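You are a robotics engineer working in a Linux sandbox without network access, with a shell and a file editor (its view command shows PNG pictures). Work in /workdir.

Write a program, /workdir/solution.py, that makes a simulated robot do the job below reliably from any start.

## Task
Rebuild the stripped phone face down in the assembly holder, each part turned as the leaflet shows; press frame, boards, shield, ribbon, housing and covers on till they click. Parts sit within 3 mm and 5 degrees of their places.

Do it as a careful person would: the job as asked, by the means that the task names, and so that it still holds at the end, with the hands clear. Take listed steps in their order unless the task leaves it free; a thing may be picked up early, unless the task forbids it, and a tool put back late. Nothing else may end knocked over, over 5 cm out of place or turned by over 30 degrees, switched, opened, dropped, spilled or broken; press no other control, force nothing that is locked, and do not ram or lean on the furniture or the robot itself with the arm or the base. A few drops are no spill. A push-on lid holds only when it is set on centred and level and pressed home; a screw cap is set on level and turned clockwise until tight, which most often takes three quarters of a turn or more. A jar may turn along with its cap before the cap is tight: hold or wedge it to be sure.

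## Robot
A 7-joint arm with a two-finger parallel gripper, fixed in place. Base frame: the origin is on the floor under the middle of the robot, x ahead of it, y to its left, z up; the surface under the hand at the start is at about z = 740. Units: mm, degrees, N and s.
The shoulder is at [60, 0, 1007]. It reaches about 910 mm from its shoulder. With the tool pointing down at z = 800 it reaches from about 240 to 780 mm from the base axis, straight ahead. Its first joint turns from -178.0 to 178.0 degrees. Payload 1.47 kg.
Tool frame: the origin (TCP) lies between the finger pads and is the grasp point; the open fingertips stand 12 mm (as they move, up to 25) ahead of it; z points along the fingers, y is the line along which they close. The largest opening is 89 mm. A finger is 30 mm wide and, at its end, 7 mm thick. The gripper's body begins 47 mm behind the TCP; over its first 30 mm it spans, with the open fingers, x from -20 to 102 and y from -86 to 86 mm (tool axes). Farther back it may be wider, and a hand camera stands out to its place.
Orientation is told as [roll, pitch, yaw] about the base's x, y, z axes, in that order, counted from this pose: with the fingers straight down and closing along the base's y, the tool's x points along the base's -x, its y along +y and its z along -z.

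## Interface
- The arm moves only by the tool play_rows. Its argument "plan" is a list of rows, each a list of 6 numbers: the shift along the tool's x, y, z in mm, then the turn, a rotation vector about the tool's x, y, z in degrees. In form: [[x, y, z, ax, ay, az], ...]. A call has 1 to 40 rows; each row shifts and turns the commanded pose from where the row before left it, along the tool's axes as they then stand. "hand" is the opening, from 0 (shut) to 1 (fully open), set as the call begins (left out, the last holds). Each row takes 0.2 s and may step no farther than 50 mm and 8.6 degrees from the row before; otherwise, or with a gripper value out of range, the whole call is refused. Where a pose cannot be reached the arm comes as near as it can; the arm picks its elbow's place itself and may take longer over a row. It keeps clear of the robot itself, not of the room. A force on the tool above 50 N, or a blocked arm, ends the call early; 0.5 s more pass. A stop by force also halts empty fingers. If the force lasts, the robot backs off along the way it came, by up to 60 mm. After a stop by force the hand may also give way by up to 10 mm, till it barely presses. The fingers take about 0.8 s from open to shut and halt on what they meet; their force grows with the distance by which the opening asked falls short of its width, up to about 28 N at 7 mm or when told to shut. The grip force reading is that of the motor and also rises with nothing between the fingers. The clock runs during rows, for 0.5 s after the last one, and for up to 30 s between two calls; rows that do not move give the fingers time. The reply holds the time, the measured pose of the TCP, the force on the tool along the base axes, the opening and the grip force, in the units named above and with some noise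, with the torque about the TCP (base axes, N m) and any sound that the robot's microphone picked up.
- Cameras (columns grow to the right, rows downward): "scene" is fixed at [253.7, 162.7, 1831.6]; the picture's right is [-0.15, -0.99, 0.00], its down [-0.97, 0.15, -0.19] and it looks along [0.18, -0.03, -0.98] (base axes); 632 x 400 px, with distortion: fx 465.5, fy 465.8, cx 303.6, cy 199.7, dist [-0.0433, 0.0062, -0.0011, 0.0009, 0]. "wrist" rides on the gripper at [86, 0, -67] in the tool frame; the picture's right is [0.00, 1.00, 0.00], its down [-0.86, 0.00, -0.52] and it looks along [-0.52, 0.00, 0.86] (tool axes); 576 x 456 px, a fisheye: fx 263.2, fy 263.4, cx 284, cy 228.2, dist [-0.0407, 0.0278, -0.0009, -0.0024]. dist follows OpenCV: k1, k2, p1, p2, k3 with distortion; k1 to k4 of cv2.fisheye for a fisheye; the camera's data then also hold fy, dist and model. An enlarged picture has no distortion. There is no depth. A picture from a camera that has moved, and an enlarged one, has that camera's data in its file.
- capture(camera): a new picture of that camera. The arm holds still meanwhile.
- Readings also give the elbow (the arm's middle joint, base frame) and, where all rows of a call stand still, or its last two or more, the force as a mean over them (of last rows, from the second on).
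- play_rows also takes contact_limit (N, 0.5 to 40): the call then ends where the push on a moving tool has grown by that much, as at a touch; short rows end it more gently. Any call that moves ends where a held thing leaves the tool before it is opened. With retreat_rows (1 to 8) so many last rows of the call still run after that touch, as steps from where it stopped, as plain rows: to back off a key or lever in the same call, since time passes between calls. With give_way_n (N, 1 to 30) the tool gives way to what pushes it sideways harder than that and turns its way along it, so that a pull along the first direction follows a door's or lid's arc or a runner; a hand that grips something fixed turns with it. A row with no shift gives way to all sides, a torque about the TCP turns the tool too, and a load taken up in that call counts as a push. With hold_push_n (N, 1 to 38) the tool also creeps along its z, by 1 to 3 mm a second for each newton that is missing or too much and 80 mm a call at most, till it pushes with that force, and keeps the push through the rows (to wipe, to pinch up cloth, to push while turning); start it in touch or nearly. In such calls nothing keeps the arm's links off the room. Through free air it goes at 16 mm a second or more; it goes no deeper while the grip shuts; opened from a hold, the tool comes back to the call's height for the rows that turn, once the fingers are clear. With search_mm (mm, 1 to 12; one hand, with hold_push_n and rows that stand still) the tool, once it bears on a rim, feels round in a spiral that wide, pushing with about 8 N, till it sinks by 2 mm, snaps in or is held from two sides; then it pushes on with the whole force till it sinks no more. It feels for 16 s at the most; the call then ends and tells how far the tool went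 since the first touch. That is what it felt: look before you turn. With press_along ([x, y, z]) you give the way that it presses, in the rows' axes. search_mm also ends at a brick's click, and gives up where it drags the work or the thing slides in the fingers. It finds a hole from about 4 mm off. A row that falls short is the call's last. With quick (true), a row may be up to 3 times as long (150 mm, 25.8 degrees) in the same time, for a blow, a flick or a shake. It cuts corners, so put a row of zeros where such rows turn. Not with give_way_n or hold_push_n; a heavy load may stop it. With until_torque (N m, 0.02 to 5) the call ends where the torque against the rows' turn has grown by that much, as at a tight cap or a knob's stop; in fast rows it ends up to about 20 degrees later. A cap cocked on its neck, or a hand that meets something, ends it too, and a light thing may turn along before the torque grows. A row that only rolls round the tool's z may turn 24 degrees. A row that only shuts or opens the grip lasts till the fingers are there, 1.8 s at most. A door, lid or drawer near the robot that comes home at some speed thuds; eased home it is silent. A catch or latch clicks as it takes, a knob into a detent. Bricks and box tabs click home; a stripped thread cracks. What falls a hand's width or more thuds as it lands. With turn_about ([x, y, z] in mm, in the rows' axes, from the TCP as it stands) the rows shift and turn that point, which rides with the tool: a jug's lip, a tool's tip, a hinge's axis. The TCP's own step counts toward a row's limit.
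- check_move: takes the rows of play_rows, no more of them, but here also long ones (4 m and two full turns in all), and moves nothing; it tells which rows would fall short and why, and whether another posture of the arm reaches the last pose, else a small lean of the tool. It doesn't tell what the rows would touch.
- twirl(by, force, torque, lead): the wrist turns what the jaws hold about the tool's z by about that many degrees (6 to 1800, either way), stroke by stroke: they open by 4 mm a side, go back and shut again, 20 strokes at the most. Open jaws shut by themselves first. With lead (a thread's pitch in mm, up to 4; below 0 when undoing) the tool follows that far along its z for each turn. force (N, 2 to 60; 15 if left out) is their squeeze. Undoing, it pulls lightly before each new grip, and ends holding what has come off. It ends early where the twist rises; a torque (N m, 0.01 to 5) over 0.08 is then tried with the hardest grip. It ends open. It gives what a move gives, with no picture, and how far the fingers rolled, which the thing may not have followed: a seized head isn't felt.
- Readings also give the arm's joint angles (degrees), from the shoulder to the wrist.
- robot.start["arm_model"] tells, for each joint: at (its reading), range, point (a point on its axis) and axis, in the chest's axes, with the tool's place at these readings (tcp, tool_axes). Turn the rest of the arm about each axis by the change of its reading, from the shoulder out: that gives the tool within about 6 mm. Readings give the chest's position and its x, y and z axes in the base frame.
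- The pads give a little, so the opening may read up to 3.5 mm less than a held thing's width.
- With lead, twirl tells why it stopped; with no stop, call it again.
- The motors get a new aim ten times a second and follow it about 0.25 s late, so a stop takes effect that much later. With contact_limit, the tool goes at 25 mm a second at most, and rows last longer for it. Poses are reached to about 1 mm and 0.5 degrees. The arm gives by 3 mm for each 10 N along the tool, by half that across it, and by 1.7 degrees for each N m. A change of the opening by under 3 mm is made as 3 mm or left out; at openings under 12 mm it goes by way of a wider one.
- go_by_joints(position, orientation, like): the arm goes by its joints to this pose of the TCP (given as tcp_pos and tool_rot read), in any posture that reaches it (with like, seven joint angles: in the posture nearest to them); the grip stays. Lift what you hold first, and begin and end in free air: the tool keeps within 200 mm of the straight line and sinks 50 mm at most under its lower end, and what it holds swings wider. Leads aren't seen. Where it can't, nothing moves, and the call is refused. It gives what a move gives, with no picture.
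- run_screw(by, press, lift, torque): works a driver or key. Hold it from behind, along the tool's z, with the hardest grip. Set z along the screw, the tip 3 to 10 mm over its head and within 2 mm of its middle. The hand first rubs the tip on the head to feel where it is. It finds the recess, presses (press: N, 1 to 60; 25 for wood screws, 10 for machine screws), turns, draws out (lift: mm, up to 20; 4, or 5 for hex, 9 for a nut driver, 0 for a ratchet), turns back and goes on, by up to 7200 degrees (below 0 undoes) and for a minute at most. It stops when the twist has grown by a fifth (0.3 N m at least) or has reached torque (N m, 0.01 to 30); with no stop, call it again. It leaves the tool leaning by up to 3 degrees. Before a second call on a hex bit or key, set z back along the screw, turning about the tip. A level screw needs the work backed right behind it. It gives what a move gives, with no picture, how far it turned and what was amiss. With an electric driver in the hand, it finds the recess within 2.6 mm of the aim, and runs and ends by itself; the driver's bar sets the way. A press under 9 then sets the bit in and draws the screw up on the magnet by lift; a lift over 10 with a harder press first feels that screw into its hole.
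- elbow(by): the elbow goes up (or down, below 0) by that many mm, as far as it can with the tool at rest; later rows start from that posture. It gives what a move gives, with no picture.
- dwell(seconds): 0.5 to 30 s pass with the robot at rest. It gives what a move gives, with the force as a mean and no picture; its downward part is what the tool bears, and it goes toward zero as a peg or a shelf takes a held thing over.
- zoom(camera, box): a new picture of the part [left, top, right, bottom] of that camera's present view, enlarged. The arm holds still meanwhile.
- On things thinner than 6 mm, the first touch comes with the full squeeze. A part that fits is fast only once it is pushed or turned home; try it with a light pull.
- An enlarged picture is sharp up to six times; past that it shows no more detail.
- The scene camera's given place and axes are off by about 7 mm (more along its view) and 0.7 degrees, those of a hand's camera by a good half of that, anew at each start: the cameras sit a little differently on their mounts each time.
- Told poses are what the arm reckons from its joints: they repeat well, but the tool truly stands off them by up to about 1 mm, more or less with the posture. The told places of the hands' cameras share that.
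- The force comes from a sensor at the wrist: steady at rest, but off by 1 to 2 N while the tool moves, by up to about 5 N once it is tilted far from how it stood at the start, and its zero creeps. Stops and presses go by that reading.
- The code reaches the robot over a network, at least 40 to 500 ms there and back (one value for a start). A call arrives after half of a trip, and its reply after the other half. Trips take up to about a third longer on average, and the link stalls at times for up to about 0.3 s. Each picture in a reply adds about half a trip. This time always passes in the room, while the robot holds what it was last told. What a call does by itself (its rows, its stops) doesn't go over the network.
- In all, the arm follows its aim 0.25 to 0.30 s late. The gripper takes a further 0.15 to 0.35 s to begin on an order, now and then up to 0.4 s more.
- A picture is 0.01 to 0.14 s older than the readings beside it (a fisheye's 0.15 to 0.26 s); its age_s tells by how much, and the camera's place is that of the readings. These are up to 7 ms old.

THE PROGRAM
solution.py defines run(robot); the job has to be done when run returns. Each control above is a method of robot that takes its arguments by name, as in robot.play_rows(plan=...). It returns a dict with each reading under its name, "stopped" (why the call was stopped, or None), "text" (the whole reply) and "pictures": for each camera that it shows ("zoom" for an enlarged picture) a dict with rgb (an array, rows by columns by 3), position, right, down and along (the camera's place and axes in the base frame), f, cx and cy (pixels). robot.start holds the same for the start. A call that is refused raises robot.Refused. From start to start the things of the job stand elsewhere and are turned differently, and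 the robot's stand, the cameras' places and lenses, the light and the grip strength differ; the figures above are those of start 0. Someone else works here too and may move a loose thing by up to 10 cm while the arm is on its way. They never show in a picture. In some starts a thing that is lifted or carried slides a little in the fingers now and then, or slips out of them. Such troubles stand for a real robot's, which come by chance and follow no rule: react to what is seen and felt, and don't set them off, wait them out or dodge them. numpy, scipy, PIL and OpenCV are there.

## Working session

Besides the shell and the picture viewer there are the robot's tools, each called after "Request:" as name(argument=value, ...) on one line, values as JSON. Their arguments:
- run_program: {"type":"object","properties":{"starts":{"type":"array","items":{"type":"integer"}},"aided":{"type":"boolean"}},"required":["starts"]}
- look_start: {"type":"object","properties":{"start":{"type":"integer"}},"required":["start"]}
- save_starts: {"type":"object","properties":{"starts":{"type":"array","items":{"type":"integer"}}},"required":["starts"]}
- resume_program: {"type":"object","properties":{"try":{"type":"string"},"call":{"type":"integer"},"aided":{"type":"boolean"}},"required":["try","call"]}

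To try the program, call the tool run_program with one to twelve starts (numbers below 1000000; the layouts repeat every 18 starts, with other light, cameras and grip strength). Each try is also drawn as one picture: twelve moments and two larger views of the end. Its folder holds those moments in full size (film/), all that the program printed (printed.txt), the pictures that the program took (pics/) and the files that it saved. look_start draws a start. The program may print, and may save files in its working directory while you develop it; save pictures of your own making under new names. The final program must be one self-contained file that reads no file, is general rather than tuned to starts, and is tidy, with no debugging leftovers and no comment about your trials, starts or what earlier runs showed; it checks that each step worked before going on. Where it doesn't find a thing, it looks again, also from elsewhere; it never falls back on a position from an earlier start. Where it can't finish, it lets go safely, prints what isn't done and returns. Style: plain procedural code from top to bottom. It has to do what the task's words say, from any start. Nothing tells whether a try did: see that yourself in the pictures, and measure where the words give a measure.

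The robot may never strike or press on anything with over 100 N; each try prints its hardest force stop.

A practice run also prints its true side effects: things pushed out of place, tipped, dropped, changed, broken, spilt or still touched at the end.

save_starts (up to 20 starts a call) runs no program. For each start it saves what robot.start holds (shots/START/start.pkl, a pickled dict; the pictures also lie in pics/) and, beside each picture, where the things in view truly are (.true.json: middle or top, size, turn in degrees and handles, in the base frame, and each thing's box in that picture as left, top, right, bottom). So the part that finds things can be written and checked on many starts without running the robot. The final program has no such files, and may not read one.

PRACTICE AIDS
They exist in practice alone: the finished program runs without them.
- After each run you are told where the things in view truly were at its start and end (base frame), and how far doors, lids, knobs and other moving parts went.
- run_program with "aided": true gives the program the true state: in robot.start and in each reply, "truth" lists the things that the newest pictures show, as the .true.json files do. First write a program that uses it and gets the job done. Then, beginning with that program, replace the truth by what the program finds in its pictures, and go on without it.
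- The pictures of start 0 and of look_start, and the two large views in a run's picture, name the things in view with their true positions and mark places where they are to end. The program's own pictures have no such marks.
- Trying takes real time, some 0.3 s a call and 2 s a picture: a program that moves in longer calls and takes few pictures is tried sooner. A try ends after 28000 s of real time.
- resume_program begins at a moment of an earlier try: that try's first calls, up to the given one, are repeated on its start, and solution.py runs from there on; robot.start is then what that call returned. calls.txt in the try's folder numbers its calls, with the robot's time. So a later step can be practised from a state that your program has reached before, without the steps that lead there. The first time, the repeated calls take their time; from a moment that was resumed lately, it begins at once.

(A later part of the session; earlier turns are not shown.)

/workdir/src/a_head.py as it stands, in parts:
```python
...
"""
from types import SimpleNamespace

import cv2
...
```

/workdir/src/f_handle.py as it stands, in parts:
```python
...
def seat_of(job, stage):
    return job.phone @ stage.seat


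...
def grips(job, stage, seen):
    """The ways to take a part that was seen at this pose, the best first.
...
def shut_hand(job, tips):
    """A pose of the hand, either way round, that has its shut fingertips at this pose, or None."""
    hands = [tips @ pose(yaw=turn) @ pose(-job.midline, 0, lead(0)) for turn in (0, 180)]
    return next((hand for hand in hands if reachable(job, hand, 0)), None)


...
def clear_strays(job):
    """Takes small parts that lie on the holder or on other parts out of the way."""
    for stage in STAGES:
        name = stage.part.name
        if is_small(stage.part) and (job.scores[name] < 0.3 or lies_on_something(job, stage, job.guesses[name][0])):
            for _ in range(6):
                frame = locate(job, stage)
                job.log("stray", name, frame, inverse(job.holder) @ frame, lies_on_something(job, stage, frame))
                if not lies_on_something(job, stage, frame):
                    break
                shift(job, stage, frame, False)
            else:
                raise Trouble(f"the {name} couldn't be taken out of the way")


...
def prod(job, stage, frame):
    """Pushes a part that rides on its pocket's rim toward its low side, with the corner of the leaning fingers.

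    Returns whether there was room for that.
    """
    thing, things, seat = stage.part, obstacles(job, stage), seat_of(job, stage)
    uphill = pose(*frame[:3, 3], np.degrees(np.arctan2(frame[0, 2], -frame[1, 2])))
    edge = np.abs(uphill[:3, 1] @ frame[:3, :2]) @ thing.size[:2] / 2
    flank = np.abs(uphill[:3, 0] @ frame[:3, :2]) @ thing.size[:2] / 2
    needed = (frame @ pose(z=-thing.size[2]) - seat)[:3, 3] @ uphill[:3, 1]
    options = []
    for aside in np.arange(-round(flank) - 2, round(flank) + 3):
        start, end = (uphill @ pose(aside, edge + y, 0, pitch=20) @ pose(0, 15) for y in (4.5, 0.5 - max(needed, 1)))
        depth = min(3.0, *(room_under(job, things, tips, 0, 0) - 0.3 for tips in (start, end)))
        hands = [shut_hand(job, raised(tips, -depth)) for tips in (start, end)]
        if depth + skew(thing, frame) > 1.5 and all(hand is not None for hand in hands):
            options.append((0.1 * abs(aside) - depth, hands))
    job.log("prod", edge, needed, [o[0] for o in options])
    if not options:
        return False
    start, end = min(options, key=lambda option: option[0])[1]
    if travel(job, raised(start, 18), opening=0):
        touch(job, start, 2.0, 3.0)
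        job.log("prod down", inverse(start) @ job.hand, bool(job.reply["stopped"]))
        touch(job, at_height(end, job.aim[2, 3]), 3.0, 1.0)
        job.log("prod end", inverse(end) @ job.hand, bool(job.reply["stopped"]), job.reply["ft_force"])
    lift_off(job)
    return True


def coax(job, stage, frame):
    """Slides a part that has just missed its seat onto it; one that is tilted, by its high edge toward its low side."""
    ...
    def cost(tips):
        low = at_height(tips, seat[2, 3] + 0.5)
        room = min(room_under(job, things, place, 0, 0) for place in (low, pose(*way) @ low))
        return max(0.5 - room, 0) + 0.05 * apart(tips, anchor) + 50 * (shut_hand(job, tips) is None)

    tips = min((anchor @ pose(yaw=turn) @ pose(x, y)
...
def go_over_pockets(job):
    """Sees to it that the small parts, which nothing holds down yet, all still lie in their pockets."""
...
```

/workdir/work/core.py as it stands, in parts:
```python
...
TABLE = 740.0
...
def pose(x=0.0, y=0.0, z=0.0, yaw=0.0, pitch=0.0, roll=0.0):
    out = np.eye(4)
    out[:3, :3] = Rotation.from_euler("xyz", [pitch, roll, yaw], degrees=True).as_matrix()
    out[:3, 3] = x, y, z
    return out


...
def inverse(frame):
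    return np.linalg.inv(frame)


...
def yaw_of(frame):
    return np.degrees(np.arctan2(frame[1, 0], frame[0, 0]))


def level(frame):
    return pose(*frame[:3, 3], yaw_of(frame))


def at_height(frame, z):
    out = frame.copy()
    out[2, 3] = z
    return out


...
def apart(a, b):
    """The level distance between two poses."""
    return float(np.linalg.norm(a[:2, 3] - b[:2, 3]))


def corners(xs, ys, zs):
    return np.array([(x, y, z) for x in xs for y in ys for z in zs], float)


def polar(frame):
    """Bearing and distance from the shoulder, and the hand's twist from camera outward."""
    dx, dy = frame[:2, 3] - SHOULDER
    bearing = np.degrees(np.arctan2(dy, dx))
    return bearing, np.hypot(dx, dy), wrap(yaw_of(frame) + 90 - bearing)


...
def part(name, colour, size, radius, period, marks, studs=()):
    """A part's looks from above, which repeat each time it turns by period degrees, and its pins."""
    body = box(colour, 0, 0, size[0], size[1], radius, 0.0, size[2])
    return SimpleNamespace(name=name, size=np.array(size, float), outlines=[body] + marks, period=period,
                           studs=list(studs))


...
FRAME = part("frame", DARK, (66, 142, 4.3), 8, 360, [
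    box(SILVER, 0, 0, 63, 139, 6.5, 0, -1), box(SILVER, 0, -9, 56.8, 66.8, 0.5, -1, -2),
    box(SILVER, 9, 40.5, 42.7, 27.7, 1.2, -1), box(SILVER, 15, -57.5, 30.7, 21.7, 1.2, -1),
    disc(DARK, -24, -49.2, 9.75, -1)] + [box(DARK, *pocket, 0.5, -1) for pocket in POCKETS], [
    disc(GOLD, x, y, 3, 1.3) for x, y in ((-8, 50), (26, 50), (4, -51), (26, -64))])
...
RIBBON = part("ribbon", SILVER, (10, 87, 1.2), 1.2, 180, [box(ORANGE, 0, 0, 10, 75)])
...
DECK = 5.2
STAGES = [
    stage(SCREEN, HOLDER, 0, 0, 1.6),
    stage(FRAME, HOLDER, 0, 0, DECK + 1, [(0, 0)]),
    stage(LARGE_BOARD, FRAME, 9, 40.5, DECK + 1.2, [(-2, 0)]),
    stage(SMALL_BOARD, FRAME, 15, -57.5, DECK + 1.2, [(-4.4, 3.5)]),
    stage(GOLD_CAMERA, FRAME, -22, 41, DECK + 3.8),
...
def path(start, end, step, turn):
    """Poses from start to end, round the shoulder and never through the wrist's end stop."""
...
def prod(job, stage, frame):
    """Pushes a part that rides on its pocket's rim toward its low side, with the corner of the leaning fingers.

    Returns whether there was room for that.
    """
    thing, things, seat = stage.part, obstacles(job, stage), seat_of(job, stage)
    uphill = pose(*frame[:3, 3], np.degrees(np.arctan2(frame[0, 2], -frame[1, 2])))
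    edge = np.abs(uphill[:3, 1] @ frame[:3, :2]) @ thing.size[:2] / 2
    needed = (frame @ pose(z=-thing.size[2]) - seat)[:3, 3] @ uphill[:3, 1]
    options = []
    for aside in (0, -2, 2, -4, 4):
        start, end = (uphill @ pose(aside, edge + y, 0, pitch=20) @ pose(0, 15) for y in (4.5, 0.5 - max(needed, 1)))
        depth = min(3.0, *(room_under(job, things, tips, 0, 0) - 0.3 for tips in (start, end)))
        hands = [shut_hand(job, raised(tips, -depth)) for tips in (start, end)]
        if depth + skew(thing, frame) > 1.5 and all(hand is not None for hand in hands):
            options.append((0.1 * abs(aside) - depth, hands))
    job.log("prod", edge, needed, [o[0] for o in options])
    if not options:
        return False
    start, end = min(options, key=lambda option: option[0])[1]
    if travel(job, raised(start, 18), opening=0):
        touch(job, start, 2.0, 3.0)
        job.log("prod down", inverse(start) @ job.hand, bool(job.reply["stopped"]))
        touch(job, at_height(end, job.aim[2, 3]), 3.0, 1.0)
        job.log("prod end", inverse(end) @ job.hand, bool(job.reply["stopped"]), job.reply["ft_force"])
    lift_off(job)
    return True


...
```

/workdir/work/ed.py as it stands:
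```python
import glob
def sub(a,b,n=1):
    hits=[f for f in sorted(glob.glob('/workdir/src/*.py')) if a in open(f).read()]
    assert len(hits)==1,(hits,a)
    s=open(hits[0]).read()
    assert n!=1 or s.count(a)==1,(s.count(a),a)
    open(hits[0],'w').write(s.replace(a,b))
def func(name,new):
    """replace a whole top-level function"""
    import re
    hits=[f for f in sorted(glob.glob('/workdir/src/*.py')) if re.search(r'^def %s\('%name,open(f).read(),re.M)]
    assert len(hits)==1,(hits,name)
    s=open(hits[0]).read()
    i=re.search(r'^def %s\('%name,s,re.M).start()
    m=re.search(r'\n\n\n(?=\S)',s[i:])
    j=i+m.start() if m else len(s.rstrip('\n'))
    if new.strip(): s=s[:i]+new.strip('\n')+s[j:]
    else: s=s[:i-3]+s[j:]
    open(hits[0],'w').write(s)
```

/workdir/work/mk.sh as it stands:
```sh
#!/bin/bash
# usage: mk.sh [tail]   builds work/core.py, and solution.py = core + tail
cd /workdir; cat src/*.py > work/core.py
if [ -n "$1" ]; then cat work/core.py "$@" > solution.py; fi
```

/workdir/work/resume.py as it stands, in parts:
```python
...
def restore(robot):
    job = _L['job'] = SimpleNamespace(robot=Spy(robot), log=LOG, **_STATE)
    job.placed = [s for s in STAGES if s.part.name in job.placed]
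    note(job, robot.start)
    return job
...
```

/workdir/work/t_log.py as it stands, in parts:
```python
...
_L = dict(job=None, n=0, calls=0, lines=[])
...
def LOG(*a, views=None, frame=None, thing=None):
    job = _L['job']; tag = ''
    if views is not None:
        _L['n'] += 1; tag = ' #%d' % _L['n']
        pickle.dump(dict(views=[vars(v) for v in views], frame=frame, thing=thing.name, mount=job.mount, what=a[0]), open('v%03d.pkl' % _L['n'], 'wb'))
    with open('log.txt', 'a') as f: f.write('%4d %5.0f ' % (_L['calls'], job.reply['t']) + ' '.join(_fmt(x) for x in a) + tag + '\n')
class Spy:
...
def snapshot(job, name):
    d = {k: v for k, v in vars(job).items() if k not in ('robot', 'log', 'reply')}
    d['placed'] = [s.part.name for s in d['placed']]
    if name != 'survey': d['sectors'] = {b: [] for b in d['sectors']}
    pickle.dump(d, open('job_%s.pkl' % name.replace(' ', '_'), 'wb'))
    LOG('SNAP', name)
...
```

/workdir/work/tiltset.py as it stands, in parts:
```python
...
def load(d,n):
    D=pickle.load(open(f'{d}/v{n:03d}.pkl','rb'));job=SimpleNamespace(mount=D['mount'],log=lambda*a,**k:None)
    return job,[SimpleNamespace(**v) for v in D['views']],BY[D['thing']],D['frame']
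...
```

```bash
cd /workdir/work; cat > e2.py <<'EOF'
from ed import *
sub('''        for stage in STAGES:
            install(job, stage)
''','''        for stage in STAGES:
            if install(job, stage) > 1 and stage.on is FRAME:
                go_over_pockets(job)
''')
sub('''        return max(0.5 - room, 0) + 0.05 * apart(tips, anchor) + 50 * (shut_hand(job, tips) is None)
''','''        overlap = (thing.size[:2].min() / 2 + (7, 15) - np.abs((inverse(tips) @ frame)[:2, 3])).min()
        return max(0.5 - room, 0) + 0.05 * apart(tips, anchor) + 50 * (overlap < 3 or shut_hand(job, tips) is None)
''')
EOF
python3 e2.py
sed -i 's/thing.size\[:2\].min() \/ 2 + (7, 15)/thing.size[:2].min() \/ 2 + np.array([7, 15])/' ../src/f_handle.py
cat > t_first.py <<'EOF'
_begin, _survey, _strays, _install = begin, survey, clear_strays, install
_done = set()
def begin(robot):
    job = _L['job'] = _begin(Spy(robot)); return job
def survey(job): _survey(job); snapshot(job, 'survey')
def clear_strays(job): _strays(job); snapshot(job, 'strays')
def install(job, stage):
    r = _install(job, stage)
    if stage.part.name not in _done: snapshot(job, stage.part.name)
    _done.add(stage.part.name)
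    return 2 if stage.part is RIBBON else r
EOF
cat > t_go.py <<'EOF'
def run(robot):
    job = restore(robot)
    try:
        for stage in STAGES:
            if stage not in job.placed:
                r = install(job, stage); snapshot(job, stage.part.name)
                if r > 1 and stage.on is FRAME: go_over_pockets(job)
    except Exception:
        LOG(traceback.format_exc()[-600:])
EOF
./mk.sh; cat > ord.py <<'EOF'
import sys,pickle,itertools,time;sys.path.insert(0,'/workdir/work')
from core import *
import core
d=pickle.load(open('/workdir/runs/044_start79/job_small_board.pkl','rb'))
job=SimpleNamespace(**d);job.log=lambda*a,**k:None
job.placed=list(STAGES[:4]);job.pedestals=[]
for s in STAGES[4:11]:
    n=s.part.name;fr=at_height(level(job.guesses[n][0]),TABLE+13+s.part.size[2]);job.ground=(fr,np.ones((261,261),bool));job.failed_grips=[]
    g=grips(job,s,fr)[0];print('%s turn %d shift %.0f depth %.1f lift %.1f foot over deck %.1f'%(n[:9],yaw_of(g.tips),np.hypot(*g.tips[:2,3]),g.depth,g.lift,s.seat[2,3]-s.part.size[2]+g.lift-DECK))
    # prod and coax options on each rim
    out=[]
    for way in (0,90,180,270):
        seat=seat_of(job,s);half=s.part.size[1-(way//90)%2]/2
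        ang=np.degrees(np.arcsin(1.9/2/half))
        f=seat@pose(yaw=way)@pose(0,0.6,0.95,pitch=ang)@pose(yaw=-way)
        rec={}
        job.log=lambda *a,**k:rec.__setitem__(a[0],a[1:])
        core.travel=lambda*a,**k:False;core.lift_off=lambda j:None;core.drag=lambda*a:None
        t=time.time();core.prod(job,s,f);core.coax(job,s,f)
        out.append('%d: prod %s coax %.1f (%.0f %.0f) %.1fs'%(way,'%.1f'%min(rec['prod'][2]) if rec['prod'][2] else None,rec['coax'][2],*rec['coax'][1][:2,3],time.time()-t))
    print('    ',' | '.join(out))
    job.placed.append(s)
EOF
python3 ord.py
```

```text
gold came turn 0 shift 7 depth 4.5 lift 3.4 foot over deck 1.6
     0: prod -2.9 coax 0.0 (0 5) 2.1s | 90: prod -3.0 coax 0.0 (-5 0) 2.1s | 180: prod -3.0 coax 0.0 (0 -5) 2.1s | 270: prod -3.0 coax 0.0 (5 0) 2.1s
large cam turn 0 shift 5 depth 4.5 lift 3.4 foot over deck 1.4
     0: prod -2.7 coax 0.1 (0 3) 2.1s | 90: prod -3.0 coax 0.0 (-5 0) 2.1s | 180: prod -1.2 coax 0.0 (0 -5) 2.3s | 270: prod -2.9 coax 0.0 (5 0) 2.2s
ear speak turn 0 shift 8 depth 4.5 lift 3.0 foot over deck 1.3
     0: prod -1.4 coax 0.3 (0 -1) 2.1s | 90: prod -2.3 coax 0.0 (-5 0) 2.1s | 180: prod -2.1 coax 0.0 (0 -5) 2.1s | 270: prod -2.3 coax 0.0 (5 0) 2.0s
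selfie ca turn 0 shift 8 depth 4.5 lift 5.4 foot over deck 3.8
     0: prod -2.7 coax 0.1 (2 5) 2.2s | 90: prod -2.0 coax 0.3 (1 0) 2.3s | 180: prod -2.5 coax 0.1 (2 -5) 2.3s | 270: prod -2.5 coax 0.1 (7 0) 2.3s
vibration turn 0 shift 0 depth 4.5 lift 3.3 foot over deck 1.9
     0: prod None coax 0.0 (0 5) 1.9s | 90: prod -2.1 coax 0.0 (-5 0) 1.9s | 180: prod -1.9 coax 0.0 (0 -5) 1.8s | 270: prod -2.1 coax 0.0 (5 0) 1.9s
loudspeak turn 0 shift 8 depth 4.5 lift 3.0 foot over deck 1.2
     0: prod None coax 0.0 (0 5) 2.0s | 90: prod -2.4 coax 0.0 (-5 0) 1.9s | 180: prod -1.9 coax 0.3 (-6 -5) 1.9s | 270: prod -2.4 coax 0.0 (5 0) 2.0s
headphone turn 0 shift 7 depth 4.5 lift 5.5 foot over deck 3.6
     0: prod None coax 0.2 (4 5) 2.2s | 90: prod None coax 0.2 (-9 0) 2.2s | 180: prod -2.1 coax 0.3 (-4 -1) 2.1s | 270: prod -1.9 coax 0.4 (3 8) 2.2s
```

```bash
cd /workdir/work; cat > e3.py <<'EOF'
from ed import *
sub('''    for aside in np.arange(-round(flank) - 2, round(flank) + 3):
        start, end = (uphill @ pose(aside, edge + y, 0, pitch=20) @ pose(0, 15) for y in (4.5, 0.5 - max(needed, 1)))
''','''    for aside, lean, _ in corners(np.arange(-round(flank) - 2, round(flank) + 3), (20, 8), [0]):
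        start, end = (uphill @ pose(aside, edge + y, 0, pitch=lean) @ pose(0, 15) for y in (4.5, 0.5 - max(needed, 1)))
''')
sub('''options.append((0.1 * abs(aside) - depth, hands))''','''options.append((0.1 * abs(aside) - 0.02 * lean - depth, hands))''')
EOF
python3 e3.py; ./mk.sh; python3 ord.py; python3 - <<'EOF'
import sys,pickle;sys.path.insert(0,'/workdir/work')
from core import *
d=pickle.load(open('/workdir/runs/044_start79/job_small_board.pkl','rb'))
print(polar(d['phone']))
EOF
```

```text
gold came turn 0 shift 7 depth 4.5 lift 3.4 foot over deck 1.6
     0: prod -3.3 coax 0.0 (0 5) 2.3s | 90: prod -3.4 coax 0.0 (-5 0) 2.2s | 180: prod -3.4 coax 0.0 (0 -5) 2.3s | 270: prod -3.4 coax 0.0 (5 0) 2.3s
large cam turn 0 shift 5 depth 4.5 lift 3.4 foot over deck 1.4
     0: prod -3.1 coax 0.1 (0 3) 2.4s | 90: prod -3.4 coax 0.0 (-5 0) 2.4s | 180: prod -1.6 coax 0.0 (0 -5) 2.5s | 270: prod -3.3 coax 0.0 (5 0) 2.5s
ear speak turn 0 shift 8 depth 4.5 lift 3.0 foot over deck 1.3
     0: prod -1.8 coax 0.3 (0 -1) 2.3s | 90: prod -2.7 coax 0.0 (-5 0) 2.2s | 180: prod -2.5 coax 0.0 (0 -5) 2.3s | 270: prod -2.7 coax 0.0 (5 0) 2.2s
selfie ca turn 0 shift 8 depth 4.5 lift 5.4 foot over deck 3.8
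     0: prod -3.1 coax 0.1 (2 5) 2.5s | 90: prod -2.4 coax 0.3 (1 0) 2.6s | 180: prod -2.9 coax 0.1 (2 -5) 2.6s | 270: prod -2.9 coax 0.1 (7 0) 2.5s
vibration turn 0 shift 0 depth 4.5 lift 3.3 foot over deck 1.9
     0: prod -2.5 coax 0.0 (0 5) 2.0s | 90: prod -2.5 coax 0.0 (-5 0) 2.0s | 180: prod -2.3 coax 0.0 (0 -5) 2.0s | 270: prod -2.5 coax 0.0 (5 0) 2.1s
loudspeak turn 0 shift 8 depth 4.5 lift 3.0 foot over deck 1.2
     0: prod -1.8 coax 0.0 (0 5) 2.4s | 90: prod -2.8 coax 0.0 (-5 0) 2.2s | 180: prod -2.3 coax 0.3 (-6 -5) 2.3s | 270: prod -2.8 coax 0.0 (5 0) 2.3s
headphone turn 0 shift 7 depth 4.5 lift 5.5 foot over deck 3.6
     0: prod -2.8 coax 0.2 (4 5) 2.4s | 90: prod -0.9 coax 0.2 (-9 0) 2.5s | 180: prod -2.5 coax 0.3 (-4 -1) 2.4s | 270: prod -2.3 coax 0.4 (3 8) 2.5s
(np.float64(3.389144143823019), np.float64(438.44298725742453), np.float64(-3.196111953747817))
```

```bash
cd /workdir/work; cat > e4.py <<'EOF'
from ed import *
sub('''    for aside, lean, _ in corners(np.arange(-round(flank) - 2, round(flank) + 3), (20, 8), [0]):
''','''    for aside, lean in product(range(-flank - 2, flank + 3), (20, 8)):
''')
sub('''    flank = np.abs(uphill[:3, 0] @ frame[:3, :2]) @ thing.size[:2] / 2
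''','''    flank = round(np.abs(uphill[:3, 0] @ frame[:3, :2]) @ thing.size[:2] / 2)
''')
sub('from types import SimpleNamespace\n','from itertools import product\nfrom types import SimpleNamespace\n')
EOF
python3 e4.py; ./mk.sh; python3 ord.py | head -4; python3 fin.py; cd ..; work/mk.sh work/t_log.py work/t_first.py; python3 -c "import solution"
```

```text
gold came turn 0 shift 7 depth 4.5 lift 3.4 foot over deck 1.6
     0: prod -3.3 coax 0.0 (0 5) 2.3s | 90: prod -3.4 coax 0.0 (-5 0) 2.3s | 180: prod -3.4 coax 0.0 (0 -5) 2.3s | 270: prod -3.4 coax 0.0 (5 0) 2.3s
large cam turn 0 shift 5 depth 4.5 lift 3.4 foot over deck 1.4
     0: prod -3.1 coax 0.1 (0 3) 2.3s | 90: prod -3.4 coax 0.0 (-5 0) 2.4s | 180: prod -1.6 coax 0.0 (0 -5) 2.6s | 270: prod -3.3 coax 0.0 (5 0) 2.4s
1667 lines
```

Request:
run_program(starts=[88,89,90,91,92,93,94,95,96,97,98,99])

```text
start 88: the program ran to its end; ended at 1894 s after 785 calls; force stops 0; side effects: none; picture: runs/045_start88/film.png
truly, at the start (base frame, mm): copper backed screen middle [451.0, 295.0, 754.0], turned -121.0 degrees; large camera module middle [557.0, 183.0, 756.0], turned -92.0 degrees; gold camera module middle [556.0, 139.0, 756.0], turned -92.0 degrees; red ear speaker middle [514.0, 140.0, 755.0], turned -92.0 degrees; black loudspeaker middle [431.0, 187.0, 756.0], turned -92.0 degrees; yellow headphone jack middle [472.0, 141.0, 756.0], turned -92.0 degrees; white pouch battery middle [436.0, -117.0, 755.0], turned -90.0 degrees; pocketed middle frame middle [503.0, 381.0, 756.0], turned -121.0 degrees; large teal circuit board middle [577.0, -99.0, 754.0], turned -90.0 degrees; small teal port board middle [527.0, -99.0, 755.0], turned -90.0 degrees; silver shield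 can middle [430.0, 143.0, 754.0], turned -92.0 degrees; orange ribbon link middle [555.0, -143.0, 753.0], turned -90.0 degrees; black inner housing middle [462.0, -244.0, 752.0], turned -123.0 degrees; steel blue back plate middle [408.0, -328.0, 754.0], turned -123.0 degrees; twin lens cover middle [385.0, 166.0, 755.0], turned -92.0 degrees; circuit rest middle [497.0, -117.0, 746.0], turned -90.0 degrees
truly, at the end (base frame, mm): copper backed screen middle [497.0, 25.0, 759.0], turned -90.0 degrees; pocketed middle frame middle [497.0, 25.0, 763.0], turned -90.0 degrees; black inner housing middle [497.0, 25.0, 767.0], turned -90.0 degrees; steel blue back plate middle [497.0, 25.0, 770.0], turned -89.0 degrees; twin lens cover middle [546.0, 47.0, 771.0], turned -90.0 degrees; small parts rest middle [473.0, 163.0, 746.0], turned -92.0 degrees; phone rebuild leaflet middle [772.0, 109.0, 873.0], turned -80.0 degrees; circuit rest middle [497.0, -120.0, 746.0], turned -90.0 degrees; wide parts rest middle [477.0, 338.0, 746.0], turned -121.0 degrees; wide parts rest middle [435.0, -286.0, 746.0], turned -123.0 degrees
The phone is rebuilt.

start 89: the program ran to its end; ended at 1424 s after 590 calls; force stops 0; side effects: none; picture: runs/045_start89/film.png
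truly, at the start (base frame, mm): copper backed screen middle [387.0, 275.0, 754.0], turned -113.0 degrees; large camera module middle [485.0, 151.0, 756.0], turned -93.0 degrees; gold camera module middle [483.0, 107.0, 756.0], turned -93.0 degrees; blue selfie camera middle [315.0, -62.0, 743.0], turned -157.0 degrees; red ear speaker middle [441.0, 109.0, 755.0], turned -93.0 degrees; black loudspeaker middle [359.0, 158.0, 756.0], turned -93.0 degrees; yellow headphone jack middle [399.0, 112.0, 756.0], turned -93.0 degrees; white pouch battery middle [324.0, -151.0, 755.0], turned -95.0 degrees; pocketed middle frame middle [426.0, 367.0, 756.0], turned -113.0 degrees; large teal circuit board middle [466.0, -146.0, 754.0], turned -95.0 degrees; small teal port board middle [416.0, -142.0, 755.0], turned -95.0 degrees; silver shield can middle [357.0, 114.0, 754.0], turned -93.0 degrees; orange ribbon link middle [440.0, -188.0, 753.0], turned -95.0 degrees; black inner housing middle [390.0, -294.0, 752.0], turned -89.0 degrees; steel blue back plate middle [391.0, -394.0, 754.0], turned -89.0 degrees; twin lens cover middle [312.0, 139.0, 755.0], turned -93.0 degrees
truly, at the end (base frame, mm): copper backed screen middle [447.0, -25.0, 759.0], turned -90.0 degrees; pocketed middle frame middle [447.0, -25.0, 763.0], turned -90.0 degrees; black inner housing middle [447.0, -25.0, 767.0], turned -90.0 degrees; steel blue back plate middle [447.0, -25.0, 770.0], turned -90.0 degrees; twin lens cover middle [497.0, -2.0, 771.0], turned -90.0 degrees; phone rebuild leaflet middle [706.0, 51.0, 873.0], turned -91.0 degrees; small parts rest middle [400.0, 134.0, 746.0], turned -93.0 degrees; circuit rest middle [385.0, -157.0, 746.0], turned -95.0 degrees;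 wide parts rest middle [406.0, 321.0, 746.0], turned -113.0 degrees; wide parts rest middle [390.0, -344.0, 746.0], turned -89.0 degrees
The phone is rebuilt.

start 90: the program ran to its end; ended at 1725 s after 621 calls; force stops 0; side effects: none; picture: runs/045_start90/film.png
truly, at the start (base frame, mm): copper backed screen middle [428.0, 358.0, 754.0], turned -92.0 degrees; large camera module middle [623.0, 205.0, 756.0], turned -105.0 degrees; gold camera module middle [611.0, 162.0, 756.0], turned -105.0 degrees; blue selfie camera middle [378.0, 92.0, 743.0], turned 2.0 degrees; red ear speaker middle [571.0, 173.0, 755.0], turned -105.0 degrees; black loudspeaker middle [502.0, 238.0, 756.0], turned -105.0 degrees; yellow headphone jack middle [530.0, 184.0, 756.0], turned -105.0 degrees; white pouch battery middle [360.0, -98.0, 755.0], turned -71.0 degrees; pocketed middle frame middle [431.0, 458.0, 756.0], turned -92.0 degrees; large teal circuit board middle [487.0, -35.0, 754.0], turned -71.0 degrees; small teal port board middle [440.0, -51.0, 755.0], turned -71.0 degrees; silver shield can middle [490.0, 195.0, 754.0], turned -105.0 degrees; orange ribbon link middle [481.0, -84.0, 753.0], turned -71.0 degrees; black inner housing middle [516.0, -210.0, 752.0], turned -89.0 degrees; steel blue back plate middle [517.0, -310.0, 754.0], turned -89.0 degrees; twin lens cover middle [451.0, 229.0, 755.0], turned -105.0 degrees
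truly, at the end (base frame, mm): copper backed screen middle [497.0, 76.0, 759.0], turned -90.0 degrees; pocketed middle frame middle [497.0, 76.0, 763.0], turned -90.0 degrees; black inner housing middle [497.0, 76.0, 767.0], turned -90.0 degrees; steel blue back plate middle [497.0, 76.0, 770.0], turned -90.0 degrees; twin lens cover middle [546.0, 98.0, 771.0], turned -88.0 degrees; small parts rest middle [536.0, 206.0, 746.0], turned -105.0 degrees; phone rebuild leaflet middle [798.0, 48.0, 873.0], turned -88.0 degrees; circuit rest middle [418.0, -78.0, 746.0], turned -71.0 degrees; wide parts rest middle [429.0, 408.0, 746.0], turned -92.0 degrees; wide parts rest middle [517.0, -260.0, 746.0], turned -89.0 degrees
The phone is rebuilt.

start 91: the program ran to its end; ended at 2085 s after 765 calls; force stops 0; side effects: none; picture: runs/045_start91/film.png
truly, at the start (base frame, mm): copper backed screen middle [530.0, 261.0, 754.0], turned -94.0 degrees; large camera module middle [437.0, 166.0, 756.0], turned -76.0 degrees; gold camera module middle [447.0, 123.0, 756.0], turned -76.0 degrees; blue selfie camera middle [376.0, -27.0, 753.0], turned -85.0 degrees; red ear speaker middle [406.0, 114.0, 755.0], turned -76.0 degrees; round vibration motor middle [355.0, 147.0, 755.0], turned -76.0 degrees; black loudspeaker middle [314.0, 137.0, 756.0], turned -76.0 degrees; yellow headphone jack middle [366.0, 104.0, 756.0], turned -76.0 degrees; white pouch battery middle [379.0, -163.0, 755.0], turned -77.0 degrees; pocketed middle frame middle [537.0, 361.0, 756.0], turned -94.0 degrees; large teal circuit board middle [513.0, -114.0, 754.0], turned -77.0 degrees; small teal port board middle [464.0, -125.0, 755.0], turned -77.0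 degrees; silver shield can middle [325.0, 94.0, 754.0], turned -76.0 degrees; orange ribbon link middle [501.0, -162.0, 753.0], turned -77.0 degrees; black inner housing middle [466.0, -274.0, 752.0], turned -96.0 degrees; steel blue back plate middle [457.0, -373.0, 754.0], turned -96.0 degrees
truly, at the end (base frame, mm): large camera module middle [506.0, -3.0, 764.0], turned -90.0 degrees; gold camera module middle [487.0, -3.0, 764.0], turned -90.0 degrees; white pouch battery middle [438.0, -26.0, 764.0], turned -90.0 degrees; pocketed middle frame middle [447.0, -25.0, 763.0], turned -90.0 degrees; orange ribbon link middle [437.0, -47.0, 767.0], turned -90.0 degrees; black inner housing middle [447.0, -25.0, 767.0], turned -90.0 degrees; steel blue back plate middle [494.0, -173.0, 752.0], turned -84.0 degrees; twin lens cover middle [275.0, 105.0, 755.0], turned -76.0 degrees; circuit rest middle [443.0, -149.0, 746.0], turned -76.0 degrees; phone rebuild leaflet middle [706.0, -47.0, 873.0], turned -95.0 degrees; wide parts rest middle [462.0, -324.0, 746.0], turned -96.0 degrees; small parts rest middle [360.0, 125.0, 746.0], turned -76.0 degrees
Stopped, as the back plate couldn't be seated. Not fitted: back plate, lens cover.

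start 92: the program ran to its end; ended at 1502 s after 615 calls; force stops 0; side effects: none; picture: runs/045_start92/film.png
truly, at the start (base frame, mm): copper backed screen middle [439.0, 365.0, 754.0], turned -109.0 degrees; large camera module middle [462.0, 228.0, 756.0], turned -94.0 degrees; gold camera module middle [460.0, 184.0, 756.0], turned -94.0 degrees; red ear speaker middle [418.0, 187.0, 755.0], turned -94.0 degrees; round vibration motor middle [379.0, 234.0, 755.0], turned -94.0 degrees; black loudspeaker middle [337.0, 237.0, 756.0], turned -94.0 degrees; yellow headphone jack middle [376.0, 190.0, 756.0], turned -94.0 degrees; white pouch battery middle [362.0, -93.0, 755.0], turned -86.0 degrees; pocketed middle frame middle [470.0, 460.0, 756.0], turned -109.0 degrees; large teal circuit board middle [502.0, -66.0, 754.0], turned -86.0 degrees; small teal port board middle [452.0, -69.0, 755.0], turned -86.0 degrees; silver shield can middle [334.0, 193.0, 754.0], turned -94.0 degrees; orange ribbon link middle [482.0, -112.0, 753.0], turned -86.0 degrees; black inner housing middle [392.0, -209.0, 752.0], turned -82.0 degrees; steel blue back plate middle [406.0, -308.0, 754.0], turned -82.0 degrees; twin lens cover middle [289.0, 218.0, 755.0], turned -94.0 degrees
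truly, at the end (base frame, mm): copper backed screen middle [447.0, 75.0, 759.0], turned -90.0 degrees; pocketed middle frame middle [447.0, 75.0, 763.0], turned -90.0 degrees; black inner housing middle [447.0, 75.0, 767.0], turned -90.0 degrees; steel blue back plate middle [447.0, 75.0, 770.0], turned -90.0 degrees; twin lens cover middle [497.0, 97.0, 771.0], turned -90.0 degrees; small parts rest middle [377.0, 212.0, 746.0], turned -94.0 degrees; phone rebuild leaflet middle [728.0, 179.0, 873.0], turned -101.0 degrees; circuit rest middle [423.0, -89.0, 746.0], turned -86.0 degrees; wide parts rest middle [455.0, 413.0, 746.0], turned -109.0 degrees; wide parts rest middle [399.0, -259.0, 746.0], turned -82.0 degrees
The phone is rebuilt.

start 93: the program ran to its end; ended at 1554 s after 628 calls; force stops 0; side effects: none; picture: runs/045_start93/film.png
truly, at the start (base frame, mm): copper backed screen middle [218.0, 535.0, 754.0], turned -36.0 degrees; large camera module middle [319.0, 507.0, 756.0], turned -43.0 degrees; gold camera module middle [351.0, 477.0, 756.0], turned -43.0 degrees; blue selfie camera middle [198.0, 563.0, 757.0], turned -96.0 degrees; red ear speaker middle [322.0, 446.0, 755.0], turned -43.0 degrees; round vibration motor middle [262.0, 446.0, 755.0], turned -43.0 degrees; black loudspeaker middle [233.0, 415.0, 756.0], turned -43.0 degrees; yellow headphone jack middle [294.0, 416.0, 756.0], turned -43.0 degrees; white pouch battery middle [441.0, 218.0, 755.0], turned -41.0 degrees; pocketed middle frame middle [137.0, 594.0, 756.0], turned -36.0 degrees; large teal circuit board middle [520.0, 336.0, 754.0], turned -41.0 degrees; small teal port board middle [487.0, 299.0, 755.0], turned -41.0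 degrees; silver shield can middle [265.0, 385.0, 754.0], turned -43.0 degrees; orange ribbon link middle [539.0, 291.0, 753.0], turned -41.0 degrees; black inner housing middle [544.0, 154.0, 752.0], turned -34.0 degrees; steel blue back plate middle [627.0, 98.0, 754.0], turned -34.0 degrees
truly, at the end (base frame, mm): copper backed screen middle [404.0, 369.0, 759.0], turned -45.0 degrees; pocketed middle frame middle [404.0, 369.0, 763.0], turned -45.0 degrees; black inner housing middle [404.0, 369.0, 767.0], turned -45.0 degrees; steel blue back plate middle [404.0, 369.0, 770.0], turned -45.0 degrees; twin lens cover middle [424.0, 420.0, 771.0], turned -45.0 degrees; small parts rest middle [278.0, 431.0, 746.0], turned -43.0 degrees; circuit rest middle [481.0, 264.0, 746.0], turned -41.0 degrees; phone rebuild leaflet middle [662.0, 466.0, 873.0], turned -39.0 degrees; wide parts rest middle [177.0, 565.0, 746.0], turned -36.0 degrees; wide parts rest middle [585.0, 126.0, 746.0], turned -34.0 degrees
The phone is rebuilt.

start 94: the program ran to its end; ended at 1461 s after 672 calls; force stops 0; side effects: none; picture: runs/045_start94/film.png
truly, at the start (base frame, mm): copper backed screen middle [323.0, 609.0, 754.0], turned -29.0 degrees; large camera module middle [353.0, 487.0, 756.0], turned -31.0 degrees; gold camera module middle [390.0, 464.0, 756.0], turned -31.0 degrees; red ear speaker middle [369.0, 428.0, 755.0], turned -31.0 degrees; black loudspeaker middle [287.0, 379.0, 756.0], turned -31.0 degrees; yellow headphone jack middle [347.0, 392.0, 756.0], turned -31.0 degrees; white pouch battery middle [471.0, 199.0, 755.0], turned -47.0 degrees; pocketed middle frame middle [236.0, 657.0, 756.0], turned -29.0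 degrees; large teal circuit board middle [562.0, 308.0, 754.0], turned -47.0 degrees; small teal port board middle [526.0, 274.0, 755.0], turned -47.0 degrees; silver shield can middle [325.0, 356.0, 754.0], turned -31.0 degrees; orange ribbon link middle [576.0, 261.0, 753.0], turned -47.0 degrees; black inner housing middle [661.0, 158.0, 752.0], turned -70.0 degrees; steel blue back plate middle [694.0, 64.0, 754.0], turned -70.0 degrees; twin lens cover middle [282.0, 328.0, 755.0], turned -31.0 degrees; yellow port brush middle [-48.0, 610.0, 770.0], turned -45.0 degrees
truly, at the end (base frame, mm): copper backed screen middle [439.0, 334.0, 759.0], turned -45.0 degrees; pocketed middle frame middle [439.0, 334.0, 763.0], turned -45.0 degrees; black inner housing middle [439.0, 334.0, 767.0], turned -45.0 degrees; steel blue back plate middle [439.0, 334.0, 770.0], turned -45.0 degrees; twin lens cover middle [459.0, 385.0, 771.0], turned -45.0 degrees; phone rebuild leaflet middle [635.0, 494.0, 873.0], turned -39.0 degrees; small parts rest middle [328.0, 403.0, 746.0], turned -31.0 degrees; circuit rest middle [516.0, 240.0, 746.0], turned -47.0 degrees; wide parts rest middle [280.0, 633.0, 746.0], turned -29.0 degrees; wide parts rest middle [678.0, 111.0, 746.0], turned -70.0 degrees
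The phone is rebuilt.

start 95: the program ran to its end; ended at 1587 s after 669 calls; force stops 0; side effects: none; picture: runs/045_start95/film.png
truly, at the start (base frame, mm): copper backed screen middle [275.0, 466.0, 754.0], turned -48.0 degrees; large camera module middle [402.0, 461.0, 756.0], turned -46.0 degrees; gold camera module middle [433.0, 430.0, 756.0], turned -46.0 degrees; red ear speaker middle [403.0, 400.0, 755.0], turned -46.0 degrees; black loudspeaker middle [312.0, 373.0, 756.0], turned -46.0 degrees; yellow headphone jack middle [373.0, 371.0, 756.0], turned -46.0 degrees; white pouch battery middle [570.0, 178.0, 755.0], turned -36.0 degrees; pocketed middle frame middle [208.0, 540.0, 756.0], turned -48.0 degrees; large teal circuit board middle [639.0, 302.0, 754.0], turned -36.0 degrees; small teal port board middle [609.0, 262.0, 755.0], turned -36.0 degrees; silver shield can middle [342.0, 342.0, 754.0], turned -46.0 degrees; orange ribbon link middle [661.0, 259.0, 753.0], turned -36.0 degrees; black inner housing middle [720.0, 166.0, 752.0], turned -36.0 degrees; steel blue back plate middle [801.0, 108.0, 754.0], turned -36.0 degrees; twin lens cover middle [294.0, 325.0, 755.0], turned -46.0 degrees; small parts rest middle [357.0, 387.0, 746.0], turned -46.0 degrees
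truly, at the end (base frame, mm): copper backed screen middle [510.0, 334.0, 759.0], turned -45.0 degrees; pocketed middle frame middle [510.0, 334.0, 763.0], turned -45.0 degrees; black inner housing middle [510.0, 334.0, 767.0], turned -45.0 degrees; steel blue back plate middle [510.0, 334.0, 770.0], turned -45.0 degrees; twin lens cover middle [530.0, 385.0, 771.0], turned -45.0 degrees; phone rebuild leaflet middle [624.0, 567.0, 873.0], turned -48.0 degrees; circuit rest middle [606.0, 227.0, 747.0], turned -36.0 degrees; small parts rest middle [357.0, 387.0, 746.0], turned -46.0 degrees; wide parts rest middle [241.0, 503.0, 746.0], turned -48.0 degrees; wide parts rest middle [761.0, 137.0, 746.0], turned -36.0 degrees
The phone is rebuilt.

start 96: the program ran to its end; ended at 1495 s after 674 calls; force stops 0; side effects: none; picture: runs/045_start96/film.png
truly, at the start (base frame, mm): copper backed screen middle [268.0, 609.0, 754.0], turned -46.0 degrees; large camera module middle [334.0, 512.0, 756.0], turned -56.0 degrees; gold camera module middle [358.0, 476.0, 756.0], turned -56.0 degrees; blue selfie camera middle [175.0, 469.0, 743.0], turned 46.0 degrees; red ear speaker middle [323.0, 452.0, 755.0], turned -56.0 degrees; round vibration motor middle [264.0, 466.0, 755.0], turned -56.0 degrees; black loudspeaker middle [229.0, 443.0, 756.0], turned -56.0 degrees; yellow headphone jack middle [288.0, 429.0, 756.0], turned -56.0 degrees; white pouch battery middle [501.0, 243.0, 755.0], turned -27.0 degrees; pocketed middle frame middle [198.0, 681.0, 756.0], turned -46.0 degrees; large teal circuit board middle [548.0, 377.0, 754.0], turned -27.0 degrees; small teal port board middle [526.0, 332.0, 755.0], turned -27.0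 degrees; silver shield can middle [253.0, 406.0, 754.0], turned -56.0 degrees; orange ribbon link middle [578.0, 337.0, 753.0], turned -27.0 degrees; black inner housing middle [645.0, 228.0, 752.0], turned -49.0 degrees; steel blue back plate middle [711.0, 153.0, 754.0], turned -49.0 degrees
truly, at the end (base frame, mm): copper backed screen middle [440.0, 404.0, 759.0], turned -45.0 degrees; pocketed middle frame middle [440.0, 404.0, 763.0], turned -45.0 degrees; black inner housing middle [440.0, 404.0, 767.0], turned -45.0 degrees; steel blue back plate middle [440.0, 404.0, 770.0], turned -45.0 degrees; twin lens cover middle [459.0, 455.0, 771.0], turned -44.0 degrees; phone rebuild leaflet middle [585.0, 613.0, 873.0], turned -40.0 degrees; circuit rest middle [528.0, 297.0, 746.0], turned -27.0 degrees; small parts rest middle [276.0, 448.0, 746.0], turned -56.0 degrees; wide parts rest middle [233.0, 645.0, 746.0], turned -46.0 degrees; wide parts rest middle [678.0, 190.0, 746.0], turned -49.0 degrees
The phone is rebuilt.

start 97: the program ran to its end; ended at 1482 s after 608 calls; force stops 0; side effects: none; picture: runs/045_start97/film.png
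truly, at the start (base frame, mm): copper backed screen middle [470.0, 291.0, 754.0], turned -100.0 degrees; large camera module middle [544.0, 186.0, 756.0], turned -83.0 degrees; gold camera module middle [550.0, 143.0, 756.0], turned -83.0 degrees; blue selfie camera middle [459.0, 270.0, 757.0], turned 84.0 degrees; red ear speaker middle [508.0, 138.0, 755.0], turned -83.0 degrees; black loudspeaker middle [419.0, 172.0, 756.0], turned -83.0 degrees; yellow headphone jack middle [466.0, 133.0, 756.0], turned -83.0 degrees; white pouch battery middle [361.0, -65.0, 755.0], turned -114.0 degrees; pocketed middle frame middle [488.0, 389.0, 756.0], turned -100.0 degrees; large teal circuit board middle [497.0, -106.0, 754.0], turned -114.0 degrees; small teal port board middle [452.0, -86.0, 755.0], turned -114.0 degrees; silver shield can middle [424.0, 128.0, 754.0], turned -83.0 degrees; orange ribbon link middle [459.0, -137.0, 753.0], turned -114.0 degrees; black inner housing middle [450.0, -250.0, 752.0], turned -74.0 degrees; steel blue back plate middle [477.0, -347.0, 754.0], turned -74.0 degrees; twin lens cover middle [376.0, 144.0, 755.0], turned -83.0 degrees
truly, at the end (base frame, mm): copper backed screen middle [497.0, 25.0, 759.0], turned -90.0 degrees; pocketed middle frame middle [497.0, 25.0, 763.0], turned -90.0 degrees; black inner housing middle [497.0, 25.0, 767.0], turned -90.0 degrees; steel blue back plate middle [497.0, 25.0, 770.0], turned -90.0 degrees; twin lens cover middle [546.0, 47.0, 771.0], turned -88.0 degrees; small parts rest middle [464.0, 155.0, 746.0], turned -83.0 degrees; phone rebuild leaflet middle [789.0, 54.0, 873.0], turned -101.0 degrees; circuit rest middle [417.0, -90.0, 746.0], turned -114.0 degrees; wide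 parts rest middle [479.0, 340.0, 746.0], turned -100.0 degrees; wide parts rest middle [464.0, -299.0, 746.0], turned -74.0 degrees
The phone is rebuilt.

start 98: the program ran to its end; ended at 1699 s after 649 calls; force stops 0; side effects: none; picture: runs/045_start98/film.png
truly, at the start (base frame, mm): copper backed screen middle [553.0, 304.0, 754.0], turned -90.0 degrees; large camera module middle [430.0, 205.0, 756.0], turned -63.0 degrees; gold camera module middle [450.0, 165.0, 756.0], turned -63.0 degrees; red ear speaker middle [412.0, 147.0, 755.0], turned -63.0 degrees; round vibration motor middle [355.0, 167.0, 755.0], turned -63.0 degrees; black loudspeaker middle [318.0, 149.0, 756.0], turned -63.0 degrees; yellow headphone jack middle [375.0, 128.0, 756.0], turned -63.0 degrees; white pouch battery middle [348.0, -114.0, 755.0], turned -85.0 degrees; pocketed middle frame middle [554.0, 404.0, 756.0], turned -90.0 degrees; large teal circuit board middle [487.0, -84.0, 754.0], turned -85.0 degrees; small teal port board middle [437.0, -88.0, 755.0], turned -85.0 degrees; silver shield can middle [337.0, 109.0, 754.0], turned -63.0 degrees; orange ribbon link middle [469.0, -129.0, 753.0], turned -85.0 degrees; black inner housing middle [484.0, -261.0, 752.0], turned -105.0 degrees; steel blue back plate middle [458.0, -357.0, 754.0], turned -105.0 degrees; twin lens cover middle [286.0, 108.0, 755.0], turned -63.0 degrees
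truly, at the end (base frame, mm): copper backed screen middle [447.0, 25.0, 759.0], turned -90.0 degrees; pocketed middle frame middle [447.0, 25.0, 763.0], turned -90.0 degrees; black inner housing middle [447.0, 25.0, 767.0], turned -90.0 degrees; steel blue back plate middle [447.0, 25.0, 770.0], turned -90.0 degrees; twin lens cover middle [497.0, 47.0, 771.0], turned -90.0 degrees; phone rebuild leaflet middle [714.0, -35.0, 873.0], turned -82.0 degrees; small parts rest middle [365.0, 148.0, 746.0], turned -63.0 degrees; circuit rest middle [409.0, -108.0, 746.0], turned -85.0 degrees; wide parts rest middle [554.0, 354.0, 746.0], turned -90.0 degrees; wide parts rest middle [471.0, -309.0, 746.0], turned -105.0 degrees
The phone is rebuilt.

start 99: the program ran to its end; ended at 1568 s after 622 calls; force stops 0; side effects: none; picture: runs/045_start99/film.png
truly, at the start (base frame, mm): copper backed screen middle [115.0, 602.0, 754.0], turned -67.0 degrees; large camera module middle [229.0, 572.0, 756.0], turned -44.0 degrees; gold camera module middle [260.0, 541.0, 756.0], turned -44.0 degrees; red ear speaker middle [231.0, 511.0, 755.0], turned -44.0 degrees; black loudspeaker middle [141.0, 481.0, 756.0], turned -44.0 degrees; yellow headphone jack middle [202.0, 481.0, 756.0], turned -44.0 degrees; white pouch battery middle [369.0, 258.0, 755.0], turned -48.0 degrees; pocketed middle frame middle [76.0, 694.0, 756.0], turned -67.0 degrees; large teal circuit board middle [462.0, 366.0, 754.0], turned -48.0 degrees; small teal port board middle [424.0, 332.0, 755.0], turned -48.0 degrees; silver shield can middle [173.0, 450.0, 754.0], turned -44.0 degrees; orange ribbon link middle [475.0, 318.0, 753.0], turned -48.0 degrees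; black inner housing middle [570.0, 284.0, 752.0], turned -41.0 degrees; steel blue back plate middle [646.0, 218.0, 754.0], turned -41.0 degrees; twin lens cover middle [125.0, 433.0, 755.0], turned -44.0 degrees; small parts rest middle [186.0, 496.0, 746.0], turned -44.0 degrees
truly, at the end (base frame, mm): copper backed screen middle [334.0, 440.0, 759.0], turned -45.0 degrees; pocketed middle frame middle [334.0, 440.0, 763.0], turned -45.0 degrees; black inner housing middle [334.0, 440.0, 767.0], turned -45.0 degrees; steel blue back plate middle [334.0, 440.0, 770.0], turned -45.0 degrees; twin lens cover middle [353.0, 490.0, 771.0], turned -44.0 degrees; small parts rest middle [186.0, 496.0, 746.0], turned -44.0 degrees; phone rebuild leaflet middle [519.0, 680.0, 873.0], turned -51.0 degrees; circuit rest middle [414.0, 299.0, 746.0], turned -48.0 degrees; wide parts rest middle [95.0, 648.0, 746.0], turned -67.0 degrees; wide parts rest middle [608.0, 251.0, 746.0], turned -41.0 degrees
The phone is rebuilt.
```

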